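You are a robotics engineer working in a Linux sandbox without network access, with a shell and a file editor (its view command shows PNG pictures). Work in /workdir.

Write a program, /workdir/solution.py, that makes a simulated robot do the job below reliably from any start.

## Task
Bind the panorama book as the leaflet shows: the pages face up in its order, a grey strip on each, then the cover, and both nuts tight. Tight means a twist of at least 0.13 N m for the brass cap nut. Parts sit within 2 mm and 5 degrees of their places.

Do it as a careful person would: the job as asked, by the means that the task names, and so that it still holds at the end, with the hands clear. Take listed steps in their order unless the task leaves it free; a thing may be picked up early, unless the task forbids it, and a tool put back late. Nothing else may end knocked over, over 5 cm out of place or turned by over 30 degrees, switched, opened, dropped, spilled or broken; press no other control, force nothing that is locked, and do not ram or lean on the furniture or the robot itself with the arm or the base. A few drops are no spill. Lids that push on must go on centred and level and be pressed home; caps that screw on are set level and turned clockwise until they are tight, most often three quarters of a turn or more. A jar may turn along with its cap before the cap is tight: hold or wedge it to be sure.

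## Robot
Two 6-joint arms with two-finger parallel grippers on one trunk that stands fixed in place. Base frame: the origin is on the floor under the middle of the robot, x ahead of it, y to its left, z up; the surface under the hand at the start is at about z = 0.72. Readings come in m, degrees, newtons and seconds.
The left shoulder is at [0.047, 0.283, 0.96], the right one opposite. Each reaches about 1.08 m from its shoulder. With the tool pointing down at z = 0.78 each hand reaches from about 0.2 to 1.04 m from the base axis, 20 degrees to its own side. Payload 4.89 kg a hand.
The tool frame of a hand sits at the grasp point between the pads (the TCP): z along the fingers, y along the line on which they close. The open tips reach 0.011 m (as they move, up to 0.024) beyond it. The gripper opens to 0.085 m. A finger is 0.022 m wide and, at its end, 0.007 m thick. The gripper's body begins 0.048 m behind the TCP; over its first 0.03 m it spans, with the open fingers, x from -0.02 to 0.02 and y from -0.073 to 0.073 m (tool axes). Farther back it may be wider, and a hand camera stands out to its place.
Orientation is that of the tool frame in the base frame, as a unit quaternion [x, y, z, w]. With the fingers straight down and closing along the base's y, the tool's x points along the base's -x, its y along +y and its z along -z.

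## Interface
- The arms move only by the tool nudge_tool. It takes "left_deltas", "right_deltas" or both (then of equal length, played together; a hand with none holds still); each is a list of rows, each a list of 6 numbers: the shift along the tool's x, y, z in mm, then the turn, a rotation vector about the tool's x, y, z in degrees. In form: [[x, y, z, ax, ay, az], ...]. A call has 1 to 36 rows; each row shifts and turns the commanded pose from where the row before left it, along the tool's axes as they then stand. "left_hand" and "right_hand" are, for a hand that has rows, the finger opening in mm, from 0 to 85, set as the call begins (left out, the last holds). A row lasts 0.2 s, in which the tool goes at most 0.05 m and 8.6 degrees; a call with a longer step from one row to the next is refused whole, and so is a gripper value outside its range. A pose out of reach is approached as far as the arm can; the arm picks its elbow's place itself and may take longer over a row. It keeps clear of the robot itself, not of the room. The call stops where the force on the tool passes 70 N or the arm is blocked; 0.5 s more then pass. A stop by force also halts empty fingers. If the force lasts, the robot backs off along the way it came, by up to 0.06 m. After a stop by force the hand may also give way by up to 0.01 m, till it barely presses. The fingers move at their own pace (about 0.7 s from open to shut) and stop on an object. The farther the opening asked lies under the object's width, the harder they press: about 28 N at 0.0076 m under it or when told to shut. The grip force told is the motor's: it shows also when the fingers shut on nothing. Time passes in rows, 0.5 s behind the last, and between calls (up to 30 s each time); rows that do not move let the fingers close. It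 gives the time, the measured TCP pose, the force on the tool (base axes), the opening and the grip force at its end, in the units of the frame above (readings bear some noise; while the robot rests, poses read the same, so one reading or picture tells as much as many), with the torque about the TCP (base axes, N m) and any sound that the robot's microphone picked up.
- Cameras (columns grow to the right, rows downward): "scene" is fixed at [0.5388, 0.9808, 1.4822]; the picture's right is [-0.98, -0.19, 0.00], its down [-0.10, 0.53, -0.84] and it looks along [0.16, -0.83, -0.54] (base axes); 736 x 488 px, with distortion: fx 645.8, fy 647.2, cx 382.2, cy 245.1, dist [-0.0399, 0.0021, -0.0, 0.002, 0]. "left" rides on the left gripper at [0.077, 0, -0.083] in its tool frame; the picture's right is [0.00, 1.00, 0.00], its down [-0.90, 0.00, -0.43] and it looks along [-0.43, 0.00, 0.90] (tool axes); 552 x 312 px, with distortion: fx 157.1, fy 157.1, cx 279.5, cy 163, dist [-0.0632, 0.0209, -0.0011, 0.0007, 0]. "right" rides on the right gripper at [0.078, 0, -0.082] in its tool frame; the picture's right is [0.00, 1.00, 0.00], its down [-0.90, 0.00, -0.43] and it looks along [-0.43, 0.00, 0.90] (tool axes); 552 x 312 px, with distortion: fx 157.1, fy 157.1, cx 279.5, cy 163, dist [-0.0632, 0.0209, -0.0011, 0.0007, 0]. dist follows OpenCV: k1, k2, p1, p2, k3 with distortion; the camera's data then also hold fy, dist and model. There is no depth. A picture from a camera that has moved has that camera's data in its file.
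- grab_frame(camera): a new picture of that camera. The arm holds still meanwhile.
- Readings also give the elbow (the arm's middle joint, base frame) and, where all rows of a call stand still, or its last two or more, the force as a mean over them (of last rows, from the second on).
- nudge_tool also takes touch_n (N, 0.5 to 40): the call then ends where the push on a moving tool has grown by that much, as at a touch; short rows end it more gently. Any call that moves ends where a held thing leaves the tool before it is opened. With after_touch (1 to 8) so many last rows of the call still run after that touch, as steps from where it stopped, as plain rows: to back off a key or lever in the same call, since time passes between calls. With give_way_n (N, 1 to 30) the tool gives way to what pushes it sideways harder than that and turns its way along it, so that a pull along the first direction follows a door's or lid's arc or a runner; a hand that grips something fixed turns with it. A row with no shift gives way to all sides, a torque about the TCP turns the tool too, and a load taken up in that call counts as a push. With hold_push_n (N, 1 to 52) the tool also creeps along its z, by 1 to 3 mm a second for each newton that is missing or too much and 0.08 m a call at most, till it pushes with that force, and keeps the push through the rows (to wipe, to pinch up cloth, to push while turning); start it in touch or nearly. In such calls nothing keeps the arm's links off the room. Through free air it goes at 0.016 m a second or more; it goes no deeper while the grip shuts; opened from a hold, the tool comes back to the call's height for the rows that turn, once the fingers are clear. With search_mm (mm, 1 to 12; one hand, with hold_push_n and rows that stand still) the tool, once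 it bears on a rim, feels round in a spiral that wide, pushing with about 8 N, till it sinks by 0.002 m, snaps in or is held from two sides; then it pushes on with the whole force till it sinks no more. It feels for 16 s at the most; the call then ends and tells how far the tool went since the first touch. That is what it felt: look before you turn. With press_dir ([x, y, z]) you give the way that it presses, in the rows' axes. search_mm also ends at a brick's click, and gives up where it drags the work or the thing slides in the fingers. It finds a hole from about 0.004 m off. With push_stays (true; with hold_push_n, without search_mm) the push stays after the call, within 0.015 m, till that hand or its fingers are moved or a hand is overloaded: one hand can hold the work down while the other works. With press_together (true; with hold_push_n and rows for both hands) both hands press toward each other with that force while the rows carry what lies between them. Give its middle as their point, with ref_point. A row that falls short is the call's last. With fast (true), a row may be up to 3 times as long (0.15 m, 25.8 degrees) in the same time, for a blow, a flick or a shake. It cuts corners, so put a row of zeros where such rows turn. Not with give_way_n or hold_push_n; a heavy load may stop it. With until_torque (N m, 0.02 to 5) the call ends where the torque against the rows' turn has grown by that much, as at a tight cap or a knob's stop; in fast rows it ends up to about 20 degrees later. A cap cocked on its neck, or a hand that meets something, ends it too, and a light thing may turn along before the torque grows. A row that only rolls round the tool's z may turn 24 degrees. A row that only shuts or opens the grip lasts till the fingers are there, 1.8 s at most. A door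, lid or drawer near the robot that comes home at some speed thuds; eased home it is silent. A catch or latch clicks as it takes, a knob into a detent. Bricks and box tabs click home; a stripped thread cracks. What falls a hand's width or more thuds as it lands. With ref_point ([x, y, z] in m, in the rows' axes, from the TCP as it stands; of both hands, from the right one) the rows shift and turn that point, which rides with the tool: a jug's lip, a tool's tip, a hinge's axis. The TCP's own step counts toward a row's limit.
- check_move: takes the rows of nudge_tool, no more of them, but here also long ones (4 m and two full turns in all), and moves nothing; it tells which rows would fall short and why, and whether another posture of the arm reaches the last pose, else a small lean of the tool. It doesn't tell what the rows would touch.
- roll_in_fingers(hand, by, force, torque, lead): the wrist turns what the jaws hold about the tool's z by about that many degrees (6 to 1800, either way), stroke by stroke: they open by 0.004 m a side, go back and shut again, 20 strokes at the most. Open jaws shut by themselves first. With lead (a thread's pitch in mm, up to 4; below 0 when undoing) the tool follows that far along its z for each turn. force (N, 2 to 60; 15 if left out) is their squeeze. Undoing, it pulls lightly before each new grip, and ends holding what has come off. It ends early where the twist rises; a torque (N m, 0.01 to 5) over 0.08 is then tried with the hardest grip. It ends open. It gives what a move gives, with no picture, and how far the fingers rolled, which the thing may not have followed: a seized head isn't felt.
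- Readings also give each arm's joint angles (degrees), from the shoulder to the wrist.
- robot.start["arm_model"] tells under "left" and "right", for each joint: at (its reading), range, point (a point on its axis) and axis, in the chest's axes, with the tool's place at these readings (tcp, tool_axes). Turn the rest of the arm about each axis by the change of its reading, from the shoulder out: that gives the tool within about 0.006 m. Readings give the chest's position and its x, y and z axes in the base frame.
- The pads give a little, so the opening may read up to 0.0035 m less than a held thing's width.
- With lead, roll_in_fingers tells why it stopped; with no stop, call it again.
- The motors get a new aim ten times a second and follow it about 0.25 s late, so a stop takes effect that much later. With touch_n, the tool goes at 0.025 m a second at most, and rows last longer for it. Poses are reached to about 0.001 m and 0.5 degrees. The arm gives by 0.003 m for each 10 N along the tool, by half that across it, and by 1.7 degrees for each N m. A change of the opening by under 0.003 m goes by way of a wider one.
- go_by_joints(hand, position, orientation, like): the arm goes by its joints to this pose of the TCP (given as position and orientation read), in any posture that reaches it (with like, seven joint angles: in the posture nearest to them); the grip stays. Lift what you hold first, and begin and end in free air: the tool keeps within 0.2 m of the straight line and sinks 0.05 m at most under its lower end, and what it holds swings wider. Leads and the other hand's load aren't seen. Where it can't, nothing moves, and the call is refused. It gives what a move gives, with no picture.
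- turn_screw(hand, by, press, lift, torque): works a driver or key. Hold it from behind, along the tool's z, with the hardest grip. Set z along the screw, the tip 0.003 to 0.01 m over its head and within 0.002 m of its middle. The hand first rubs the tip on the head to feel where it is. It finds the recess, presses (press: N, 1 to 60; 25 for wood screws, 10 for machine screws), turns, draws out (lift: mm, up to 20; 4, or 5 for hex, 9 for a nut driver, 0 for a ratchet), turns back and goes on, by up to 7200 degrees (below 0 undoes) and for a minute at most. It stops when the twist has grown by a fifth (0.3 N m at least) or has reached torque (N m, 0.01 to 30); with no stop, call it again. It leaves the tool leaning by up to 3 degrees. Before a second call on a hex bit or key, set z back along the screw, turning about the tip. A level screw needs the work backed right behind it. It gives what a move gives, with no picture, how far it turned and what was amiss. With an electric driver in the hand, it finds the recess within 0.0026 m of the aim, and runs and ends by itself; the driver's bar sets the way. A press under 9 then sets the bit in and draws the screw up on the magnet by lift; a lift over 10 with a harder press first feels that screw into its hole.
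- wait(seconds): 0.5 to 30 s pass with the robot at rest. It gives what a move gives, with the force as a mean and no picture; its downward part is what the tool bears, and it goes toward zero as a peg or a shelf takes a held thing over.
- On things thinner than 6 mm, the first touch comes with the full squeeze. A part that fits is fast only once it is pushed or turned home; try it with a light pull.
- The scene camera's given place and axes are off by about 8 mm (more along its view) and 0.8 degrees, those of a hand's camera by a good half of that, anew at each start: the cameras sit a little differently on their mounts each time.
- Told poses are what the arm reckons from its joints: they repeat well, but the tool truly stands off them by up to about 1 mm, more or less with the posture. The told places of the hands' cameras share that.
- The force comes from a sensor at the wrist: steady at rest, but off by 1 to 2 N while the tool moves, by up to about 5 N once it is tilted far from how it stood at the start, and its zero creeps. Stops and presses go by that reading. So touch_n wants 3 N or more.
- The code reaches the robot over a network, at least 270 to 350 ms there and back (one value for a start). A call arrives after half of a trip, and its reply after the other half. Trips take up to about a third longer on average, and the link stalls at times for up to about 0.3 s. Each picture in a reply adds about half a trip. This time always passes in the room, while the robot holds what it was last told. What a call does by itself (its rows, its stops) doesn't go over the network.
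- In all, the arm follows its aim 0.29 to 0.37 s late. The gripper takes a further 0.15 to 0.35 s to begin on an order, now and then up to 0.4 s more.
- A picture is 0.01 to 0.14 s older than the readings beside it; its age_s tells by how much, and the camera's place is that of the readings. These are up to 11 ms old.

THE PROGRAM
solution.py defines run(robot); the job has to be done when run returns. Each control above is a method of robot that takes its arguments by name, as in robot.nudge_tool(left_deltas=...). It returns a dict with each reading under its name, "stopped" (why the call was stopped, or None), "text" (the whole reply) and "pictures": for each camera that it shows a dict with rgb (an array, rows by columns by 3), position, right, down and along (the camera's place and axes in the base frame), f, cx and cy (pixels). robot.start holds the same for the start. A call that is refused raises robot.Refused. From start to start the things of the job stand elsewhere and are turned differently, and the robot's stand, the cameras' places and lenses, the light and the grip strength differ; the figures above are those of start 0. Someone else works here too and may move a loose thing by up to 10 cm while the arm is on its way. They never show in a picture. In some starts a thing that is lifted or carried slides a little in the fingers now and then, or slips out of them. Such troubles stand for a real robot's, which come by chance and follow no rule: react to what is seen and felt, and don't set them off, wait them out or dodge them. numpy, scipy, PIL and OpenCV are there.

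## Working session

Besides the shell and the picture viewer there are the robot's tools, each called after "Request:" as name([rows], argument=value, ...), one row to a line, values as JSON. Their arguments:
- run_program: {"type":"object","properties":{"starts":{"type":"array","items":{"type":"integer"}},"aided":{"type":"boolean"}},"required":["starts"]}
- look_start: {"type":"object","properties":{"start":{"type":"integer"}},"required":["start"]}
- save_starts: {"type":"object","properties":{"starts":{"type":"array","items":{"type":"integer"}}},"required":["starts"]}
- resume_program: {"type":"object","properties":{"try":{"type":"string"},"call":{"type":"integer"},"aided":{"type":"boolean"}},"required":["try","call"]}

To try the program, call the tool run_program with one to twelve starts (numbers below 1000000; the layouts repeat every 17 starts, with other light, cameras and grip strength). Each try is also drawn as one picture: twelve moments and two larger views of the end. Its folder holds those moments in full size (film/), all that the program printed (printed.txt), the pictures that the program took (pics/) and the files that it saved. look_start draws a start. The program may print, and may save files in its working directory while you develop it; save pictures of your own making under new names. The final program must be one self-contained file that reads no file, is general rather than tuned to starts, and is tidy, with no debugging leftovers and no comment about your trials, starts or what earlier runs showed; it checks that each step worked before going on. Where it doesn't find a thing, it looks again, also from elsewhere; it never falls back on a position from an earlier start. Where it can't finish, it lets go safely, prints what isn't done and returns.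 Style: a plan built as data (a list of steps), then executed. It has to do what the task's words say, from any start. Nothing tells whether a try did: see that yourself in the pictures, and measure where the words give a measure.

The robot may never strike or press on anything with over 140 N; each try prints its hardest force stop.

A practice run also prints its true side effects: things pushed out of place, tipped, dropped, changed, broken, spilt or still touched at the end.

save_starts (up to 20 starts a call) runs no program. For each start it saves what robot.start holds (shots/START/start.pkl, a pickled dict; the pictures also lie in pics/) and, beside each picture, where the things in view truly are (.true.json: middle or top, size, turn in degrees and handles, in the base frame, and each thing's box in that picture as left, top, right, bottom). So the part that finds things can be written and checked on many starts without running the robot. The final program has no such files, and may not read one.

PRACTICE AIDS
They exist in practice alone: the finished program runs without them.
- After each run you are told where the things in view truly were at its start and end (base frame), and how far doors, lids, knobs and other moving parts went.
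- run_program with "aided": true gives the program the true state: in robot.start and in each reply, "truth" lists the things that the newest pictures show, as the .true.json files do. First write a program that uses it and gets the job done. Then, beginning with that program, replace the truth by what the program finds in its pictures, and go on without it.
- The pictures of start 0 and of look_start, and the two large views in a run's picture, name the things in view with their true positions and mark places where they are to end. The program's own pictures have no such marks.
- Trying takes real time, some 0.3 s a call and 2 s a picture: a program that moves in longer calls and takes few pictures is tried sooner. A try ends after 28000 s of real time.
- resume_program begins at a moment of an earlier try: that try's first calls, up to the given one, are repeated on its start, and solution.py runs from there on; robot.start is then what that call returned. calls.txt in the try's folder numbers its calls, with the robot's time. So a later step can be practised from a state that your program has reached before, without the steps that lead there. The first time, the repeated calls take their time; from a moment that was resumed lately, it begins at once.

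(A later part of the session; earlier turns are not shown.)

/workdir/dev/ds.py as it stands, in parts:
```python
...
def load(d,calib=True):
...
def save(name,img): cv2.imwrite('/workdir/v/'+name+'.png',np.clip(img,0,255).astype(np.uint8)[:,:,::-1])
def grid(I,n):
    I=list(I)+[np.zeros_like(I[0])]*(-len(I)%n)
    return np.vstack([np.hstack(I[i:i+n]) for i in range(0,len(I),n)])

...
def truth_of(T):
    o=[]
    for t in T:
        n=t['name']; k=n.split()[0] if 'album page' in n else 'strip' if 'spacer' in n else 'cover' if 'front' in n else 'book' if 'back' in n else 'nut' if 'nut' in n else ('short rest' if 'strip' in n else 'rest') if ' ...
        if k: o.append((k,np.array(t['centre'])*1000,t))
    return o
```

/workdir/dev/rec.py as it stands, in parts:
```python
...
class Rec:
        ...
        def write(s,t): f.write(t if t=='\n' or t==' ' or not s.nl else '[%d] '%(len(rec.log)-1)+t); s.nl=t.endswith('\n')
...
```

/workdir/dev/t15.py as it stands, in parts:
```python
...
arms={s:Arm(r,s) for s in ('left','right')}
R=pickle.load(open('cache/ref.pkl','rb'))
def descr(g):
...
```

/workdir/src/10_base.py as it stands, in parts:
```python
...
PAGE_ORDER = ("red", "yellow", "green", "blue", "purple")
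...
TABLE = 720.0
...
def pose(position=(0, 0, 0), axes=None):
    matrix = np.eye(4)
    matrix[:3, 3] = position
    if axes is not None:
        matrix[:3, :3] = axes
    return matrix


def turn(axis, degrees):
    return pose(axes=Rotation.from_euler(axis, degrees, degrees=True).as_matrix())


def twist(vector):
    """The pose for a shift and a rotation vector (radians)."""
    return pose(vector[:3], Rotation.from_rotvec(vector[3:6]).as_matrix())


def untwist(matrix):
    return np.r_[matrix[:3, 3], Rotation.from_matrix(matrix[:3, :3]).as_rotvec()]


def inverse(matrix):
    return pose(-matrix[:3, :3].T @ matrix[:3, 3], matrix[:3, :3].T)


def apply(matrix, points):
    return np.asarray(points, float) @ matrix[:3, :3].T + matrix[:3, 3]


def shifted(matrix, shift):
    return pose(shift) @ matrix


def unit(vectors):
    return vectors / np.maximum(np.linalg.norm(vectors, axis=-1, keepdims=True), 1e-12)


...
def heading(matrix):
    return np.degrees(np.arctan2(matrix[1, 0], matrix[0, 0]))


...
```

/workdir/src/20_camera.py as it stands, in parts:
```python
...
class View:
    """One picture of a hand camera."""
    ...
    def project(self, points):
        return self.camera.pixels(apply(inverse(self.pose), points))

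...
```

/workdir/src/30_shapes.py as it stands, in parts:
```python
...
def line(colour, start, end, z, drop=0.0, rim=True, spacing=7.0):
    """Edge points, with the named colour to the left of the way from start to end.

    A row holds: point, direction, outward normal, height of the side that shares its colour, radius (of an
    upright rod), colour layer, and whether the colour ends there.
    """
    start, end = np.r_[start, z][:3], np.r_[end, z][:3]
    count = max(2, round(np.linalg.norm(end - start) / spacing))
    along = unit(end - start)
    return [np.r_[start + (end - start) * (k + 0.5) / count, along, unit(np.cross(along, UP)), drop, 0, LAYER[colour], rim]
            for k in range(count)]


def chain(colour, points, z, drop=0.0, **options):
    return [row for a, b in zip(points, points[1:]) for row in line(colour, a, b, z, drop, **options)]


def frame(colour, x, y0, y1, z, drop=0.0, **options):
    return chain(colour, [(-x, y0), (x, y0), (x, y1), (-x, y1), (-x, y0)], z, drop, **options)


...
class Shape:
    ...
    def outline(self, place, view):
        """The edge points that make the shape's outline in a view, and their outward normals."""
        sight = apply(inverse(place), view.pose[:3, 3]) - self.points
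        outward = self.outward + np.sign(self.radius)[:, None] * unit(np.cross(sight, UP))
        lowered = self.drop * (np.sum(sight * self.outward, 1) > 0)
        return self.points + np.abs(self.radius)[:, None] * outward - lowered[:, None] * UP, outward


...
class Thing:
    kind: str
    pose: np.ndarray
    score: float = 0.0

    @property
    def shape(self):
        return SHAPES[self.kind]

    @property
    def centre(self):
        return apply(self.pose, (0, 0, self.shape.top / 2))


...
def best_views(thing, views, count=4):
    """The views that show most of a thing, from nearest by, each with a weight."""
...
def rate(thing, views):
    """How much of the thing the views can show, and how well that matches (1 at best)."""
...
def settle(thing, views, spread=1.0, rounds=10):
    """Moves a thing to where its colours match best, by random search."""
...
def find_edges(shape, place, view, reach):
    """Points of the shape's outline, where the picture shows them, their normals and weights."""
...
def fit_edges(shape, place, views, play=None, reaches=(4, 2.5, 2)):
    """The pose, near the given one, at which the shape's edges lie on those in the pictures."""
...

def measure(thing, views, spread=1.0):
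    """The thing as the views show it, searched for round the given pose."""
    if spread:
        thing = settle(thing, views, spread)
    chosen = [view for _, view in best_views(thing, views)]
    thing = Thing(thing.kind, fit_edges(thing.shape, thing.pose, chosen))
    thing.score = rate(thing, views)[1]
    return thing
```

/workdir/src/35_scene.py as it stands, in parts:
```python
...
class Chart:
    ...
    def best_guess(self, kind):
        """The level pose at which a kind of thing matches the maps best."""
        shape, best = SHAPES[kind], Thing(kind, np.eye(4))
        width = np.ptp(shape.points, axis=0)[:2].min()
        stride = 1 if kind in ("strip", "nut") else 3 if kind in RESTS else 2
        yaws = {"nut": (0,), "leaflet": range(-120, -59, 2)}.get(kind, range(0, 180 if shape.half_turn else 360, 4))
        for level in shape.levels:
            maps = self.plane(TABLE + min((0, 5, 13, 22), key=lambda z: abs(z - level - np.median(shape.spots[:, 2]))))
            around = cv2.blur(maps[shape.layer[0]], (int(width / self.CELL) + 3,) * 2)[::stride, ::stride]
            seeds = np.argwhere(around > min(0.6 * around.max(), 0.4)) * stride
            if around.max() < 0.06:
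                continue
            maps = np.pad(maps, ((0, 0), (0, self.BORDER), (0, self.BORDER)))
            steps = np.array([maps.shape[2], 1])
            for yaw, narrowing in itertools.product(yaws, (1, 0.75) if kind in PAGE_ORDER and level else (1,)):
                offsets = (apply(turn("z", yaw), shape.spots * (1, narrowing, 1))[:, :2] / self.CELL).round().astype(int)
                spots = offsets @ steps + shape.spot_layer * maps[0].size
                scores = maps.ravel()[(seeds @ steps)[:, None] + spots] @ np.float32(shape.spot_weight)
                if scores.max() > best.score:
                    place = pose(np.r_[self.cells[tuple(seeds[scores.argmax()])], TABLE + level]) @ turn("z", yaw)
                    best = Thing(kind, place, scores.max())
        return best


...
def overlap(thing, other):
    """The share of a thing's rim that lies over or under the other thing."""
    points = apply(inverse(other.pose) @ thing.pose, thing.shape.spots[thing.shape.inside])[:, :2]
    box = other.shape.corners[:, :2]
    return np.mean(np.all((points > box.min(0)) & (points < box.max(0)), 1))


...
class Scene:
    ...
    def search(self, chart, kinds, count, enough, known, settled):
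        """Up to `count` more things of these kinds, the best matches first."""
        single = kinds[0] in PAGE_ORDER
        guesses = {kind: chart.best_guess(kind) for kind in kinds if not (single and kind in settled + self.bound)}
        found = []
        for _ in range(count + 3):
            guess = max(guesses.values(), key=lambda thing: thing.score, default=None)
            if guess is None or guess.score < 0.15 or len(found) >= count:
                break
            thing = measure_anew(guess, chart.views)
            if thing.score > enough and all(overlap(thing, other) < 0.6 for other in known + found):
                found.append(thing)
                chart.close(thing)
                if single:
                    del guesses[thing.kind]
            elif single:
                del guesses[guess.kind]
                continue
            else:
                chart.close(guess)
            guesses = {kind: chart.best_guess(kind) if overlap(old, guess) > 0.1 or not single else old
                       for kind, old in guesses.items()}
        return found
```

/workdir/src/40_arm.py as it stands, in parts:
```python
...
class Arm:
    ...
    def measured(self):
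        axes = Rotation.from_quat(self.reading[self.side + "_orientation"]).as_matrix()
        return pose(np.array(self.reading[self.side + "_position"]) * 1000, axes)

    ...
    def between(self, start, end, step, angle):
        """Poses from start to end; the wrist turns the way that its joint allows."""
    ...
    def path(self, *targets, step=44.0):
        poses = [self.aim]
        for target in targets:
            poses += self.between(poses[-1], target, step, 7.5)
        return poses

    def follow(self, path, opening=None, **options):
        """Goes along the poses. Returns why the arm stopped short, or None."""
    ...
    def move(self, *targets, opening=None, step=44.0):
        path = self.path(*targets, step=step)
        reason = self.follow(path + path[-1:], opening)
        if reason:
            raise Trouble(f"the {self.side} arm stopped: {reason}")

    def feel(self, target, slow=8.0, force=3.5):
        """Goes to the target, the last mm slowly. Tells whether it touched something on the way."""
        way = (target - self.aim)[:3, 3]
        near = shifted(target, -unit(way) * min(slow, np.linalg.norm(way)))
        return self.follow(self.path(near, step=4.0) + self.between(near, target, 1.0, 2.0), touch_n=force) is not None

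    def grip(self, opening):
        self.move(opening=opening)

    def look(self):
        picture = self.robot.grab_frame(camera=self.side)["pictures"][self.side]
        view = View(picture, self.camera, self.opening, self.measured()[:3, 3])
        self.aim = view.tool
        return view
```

View /workdir/v/a.png

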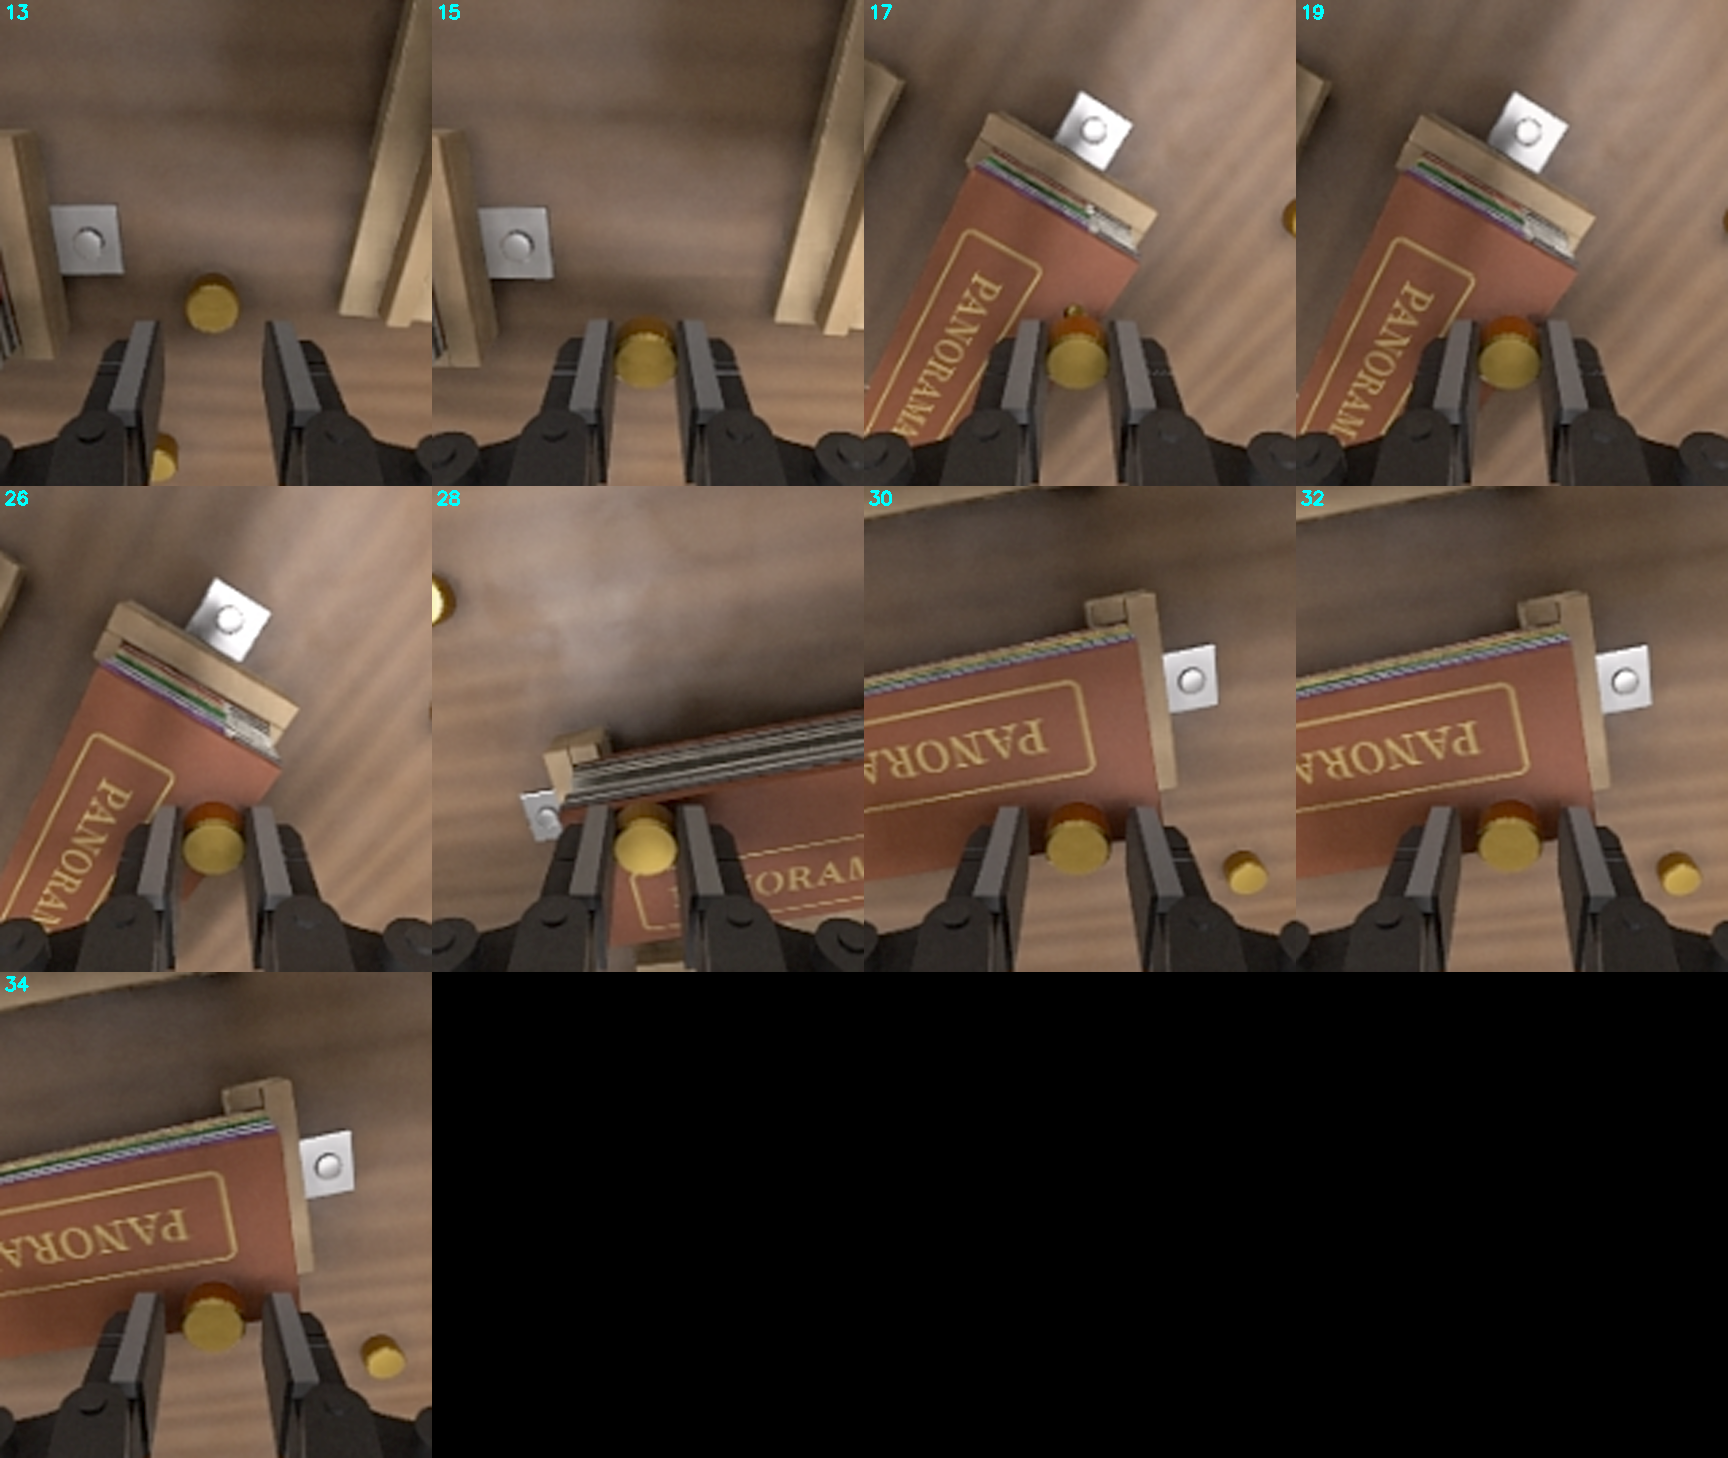

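```bash
cd /workdir/dev; ls ../runs/012_start2/pics | head -4; python3 - <<'EOF'
from ds import *
R=pickle.load(open('cache/ref.pkl','rb')); I=[]
for s,c in ((5,(663,-221)),(5,(798,-159)),(6,(621,-100)),(6,(781,-56)),(11,(679,-173)),(13,(640,24)),(13,(631,-62)),(14,(680,230))):
    V,cams,T,_=load(s); k,cc,t=min([x for x in truth_of(T) if x[0]=='strip'],key=lambda x:np.linalg.norm(x[1][:2]-c))
    cv=[v for h in V for v in V[h] if v.tag==t['name']+str(t['centre'])]; print(s,cc,t['yaw'],t['tilt'],t['foot_top_z'])
    for v in cv[:2]:
        p=v.project(cc[None])[0].astype(int); x0=np.clip(p[0]-75,0,400); y0=np.clip(p[1]-105,0,102)
        im=cv2.resize(v.rgb[y0:y0+210,x0:x0+150],None,fx=2.4,fy=2.4,interpolation=cv2.INTER_CUBIC).clip(0,255); im=(255*(im/255)**0.7).astype(np.uint8).copy(); cv2.putText(im,str(s),(4,18),0,0.6,(0,255,255),2); I.append(im)
save('a',grid(I,6))
EOF
```

```text
387_right.json
387_right.png
390_left.json
390_left.png
5 [ 663. -222.  722.] 89.0 0 [0.72, 0.723]
5 [ 797. -159.  735.] 90.0 44 [0.728, 0.742]
6 [ 621. -100.  722.] 91.0 0 [0.72, 0.723]
6 [781. -56. 728.] 91.0 59 [0.72, 0.736]
11 [ 677. -174.  722.] -5.0 0 [0.72, 0.723]
13 [640.  24. 737.] 167.0 6 [0.728, 0.746]
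13 [631. -62. 738.] 33.0 7 [0.728, 0.748]
14 [674. 278. 736.] -162.0 13 [0.728, 0.745]
```

View /workdir/v/a.png

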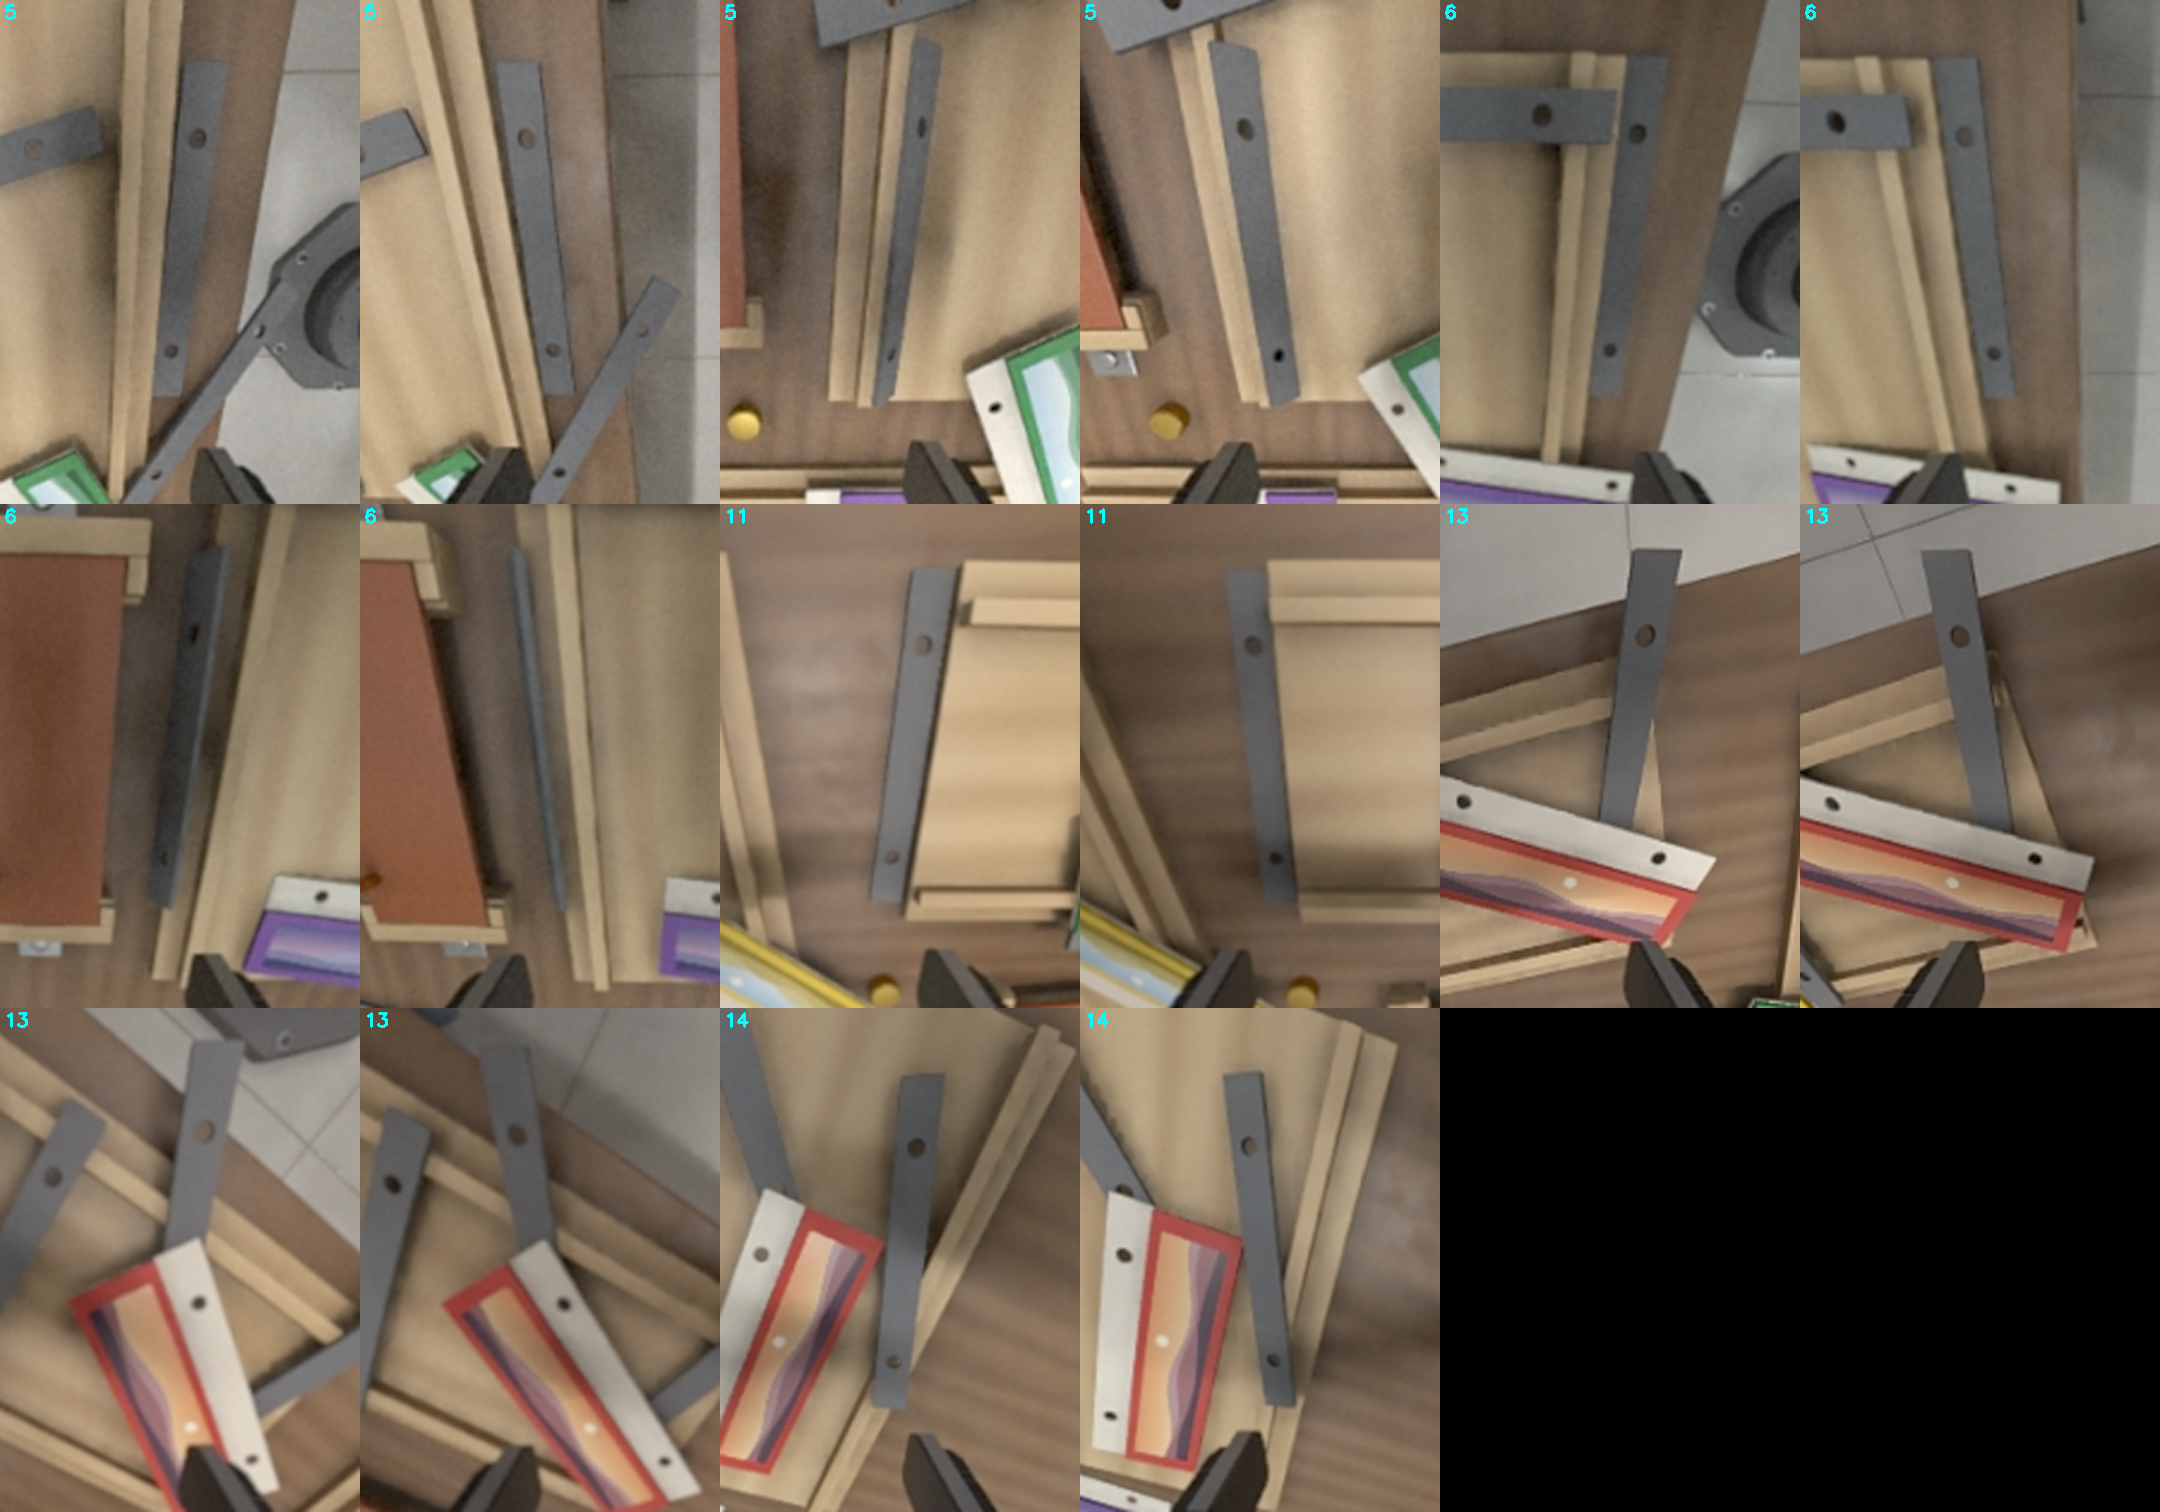

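```bash
cd /workdir; python3 - <<'EOF'
p='src/40_arm.py'; s=open(p).read()
a=s.index('    def feel(self')
s=s[:a]+'''    def feel(self, target, slow=8.0, force=3.5):
        """Goes straight to the target, the last mm slowly. Tells whether it touched something."""
        way = (target - self.aim)[:3, 3]
        near = shifted(target, -unit(way) * min(slow, np.linalg.norm(way)))
        if self.follow(self.path(near, step=4.0) + self.between(near, target, 1.0, 2.0), touch_n=force) is None:
            return False
        self.aim = shifted(target, unit(way) * (unit(way) @ (self.measured() - target)[:3, 3]))
        return True

    def grip(self, opening):
        self.move(opening=opening)

    def look(self):
        picture = self.robot.grab_frame(camera=self.side)["pictures"][self.side]
        view = View(picture, self.camera, self.opening, self.measured()[:3, 3])
        self.aim = self.aim @ twist(0.3 * untwist(inverse(self.aim) @ view.tool))
        return view

    def home_in(self, target, points):
        """Corrects the pose until these points of the tool frame stand over their places."""
        for tolerance in np.linspace(0.35, 0.6, 7):
            view = self.look()
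            errors = apply(view.tool, points) - apply(target, points)
            if np.linalg.norm(errors[:, :2], axis=1).max() < tolerance and np.abs(errors[:, 2]).max() < 1.2:
                break
            self.move(self.aim @ inverse(view.tool) @ target)
        print("  home in %.2f" % tolerance, errors.round(1).tolist())  # DEV
        return view
'''
open(p,'w').write(s)

p='src/30_shapes.py'; s=open(p).read()
s=s.replace('''def frame(colour, x, y0, y1, z, drop=0.0, **options):
    return chain(colour, [(-x, y0), (x, y0), (x, y1), (-x, y1), (-x, y0)], z, drop, **options)
''','''def frame(colour, x, y0, y1, z, drop=0.0, **options):
    return chain(colour, [(-x, y0), (x, y0), (x, y1), (-x, y1), (-x, y0)], z, drop, **options)
''')
s=s.replace("count = max(2, round(np.linalg.norm(end - start) / spacing))","count = max(5, round(np.linalg.norm(end - start) / spacing))")
s=s.replace('''        lowered = self.drop * (np.sum(sight * self.outward, 1) > 0)
''','''        lit = self.rim & (self.outward @ place[2, :3] > 0.35)
        lowered = np.where(lit, self.points[:, 2], self.drop) * (np.sum(sight * self.outward, 1) > 0)
''')
s=s.replace('''def measure(thing, views, spread=1.0):
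    """The thing as the views show it, searched for round the given pose."""
    if spread:
        thing = settle(thing, views, spread)
    chosen = [view for _, view in best_views(thing, views)]
    thing = Thing(thing.kind, fit_edges(thing.shape, thing.pose, chosen))
    thing.score = rate(thing, views)[1]
    return thing
''','''def edges_met(shape, place, view):
    """How many of the shape's edge points lie right on an edge in the picture."""
    points, places, normals, weights = find_edges(shape, place, view, 2)
    return weights @ np.exp(-(np.sum((view.project(apply(place, points)) - places) * normals, 1) / 0.6) ** 2)


def measure(thing, views, spread=1.0):
    """The thing as the views show it, searched for round the given pose."""
    if spread:
        thing = settle(thing, views, spread)
    shape, chosen = thing.shape, [view for _, view in best_views(thing, views)]
    place = fit_edges(shape, thing.pose, chosen)
    if shape.play[3] and apply(place, shape.corners * (1, 1, 0))[:, 2].max() < TABLE + 4:
        flat = pose(np.r_[place[:2, 3], TABLE]) @ turn("z", heading(place))
        place = fit_edges(shape, flat, chosen, shape.play * (1, 1, 0, 0, 0, 1))
    thing = Thing(thing.kind, place)
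    thing.score = rate(thing, views)[1]
    return thing
''')
s=s.replace('''    score: float = 0.0

    @property
    def shape''','''    score: float = 0.0
    closeups: tuple = ()

    @property
    def shape''')
open(p,'w').write(s)
p='src/35_scene.py'; s=open(p).read()
s=s.replace("all(overlap(thing, other) < 0.6 for other in known + found)","all(overlap(thing, other) < (0.1 if thing.kind == \"nut\" else 0.6) for other in known + found)")
s=s.replace('''(1, 0.75) if kind in PAGE_ORDER and level else (1,)''','''(1, 0.7) if shape.play[3] and level else (1,)''')
open(p,'w').write(s)
EOF
cd dev; python3 t12.py 5 6 8 13 16 4
```

```text
5 2.2 10.6 leaflet[1053. -200.] e[1. 7. 0.] dy0 t0/0 s0.71; EXTRA rest [909. 532. 728.] 0.61
6 2.2 8.1 strip[781. -56.] e[ 1.  9. -6.] dy-1 t59/59 s0.27
8 2.1 6.2 MISS strip [667. 149.]; MISS strip [711. -96.]
13 2.0 7.6 strip[640.  24.] e[-42.  10.   2.] dy0 t6/6 s0.73; MISS strip [631. -62.]; EXTRA strip [ 568. -103.  745.] 0.46
16 2.1 7.3 MISS strip [ 670. -167.]; leaflet[1022.13 -113.02] e[1. 4. 0.] dy0 t0/0 s0.74
4 2.1 7.1 MISS strip [ 723. -137.]
```

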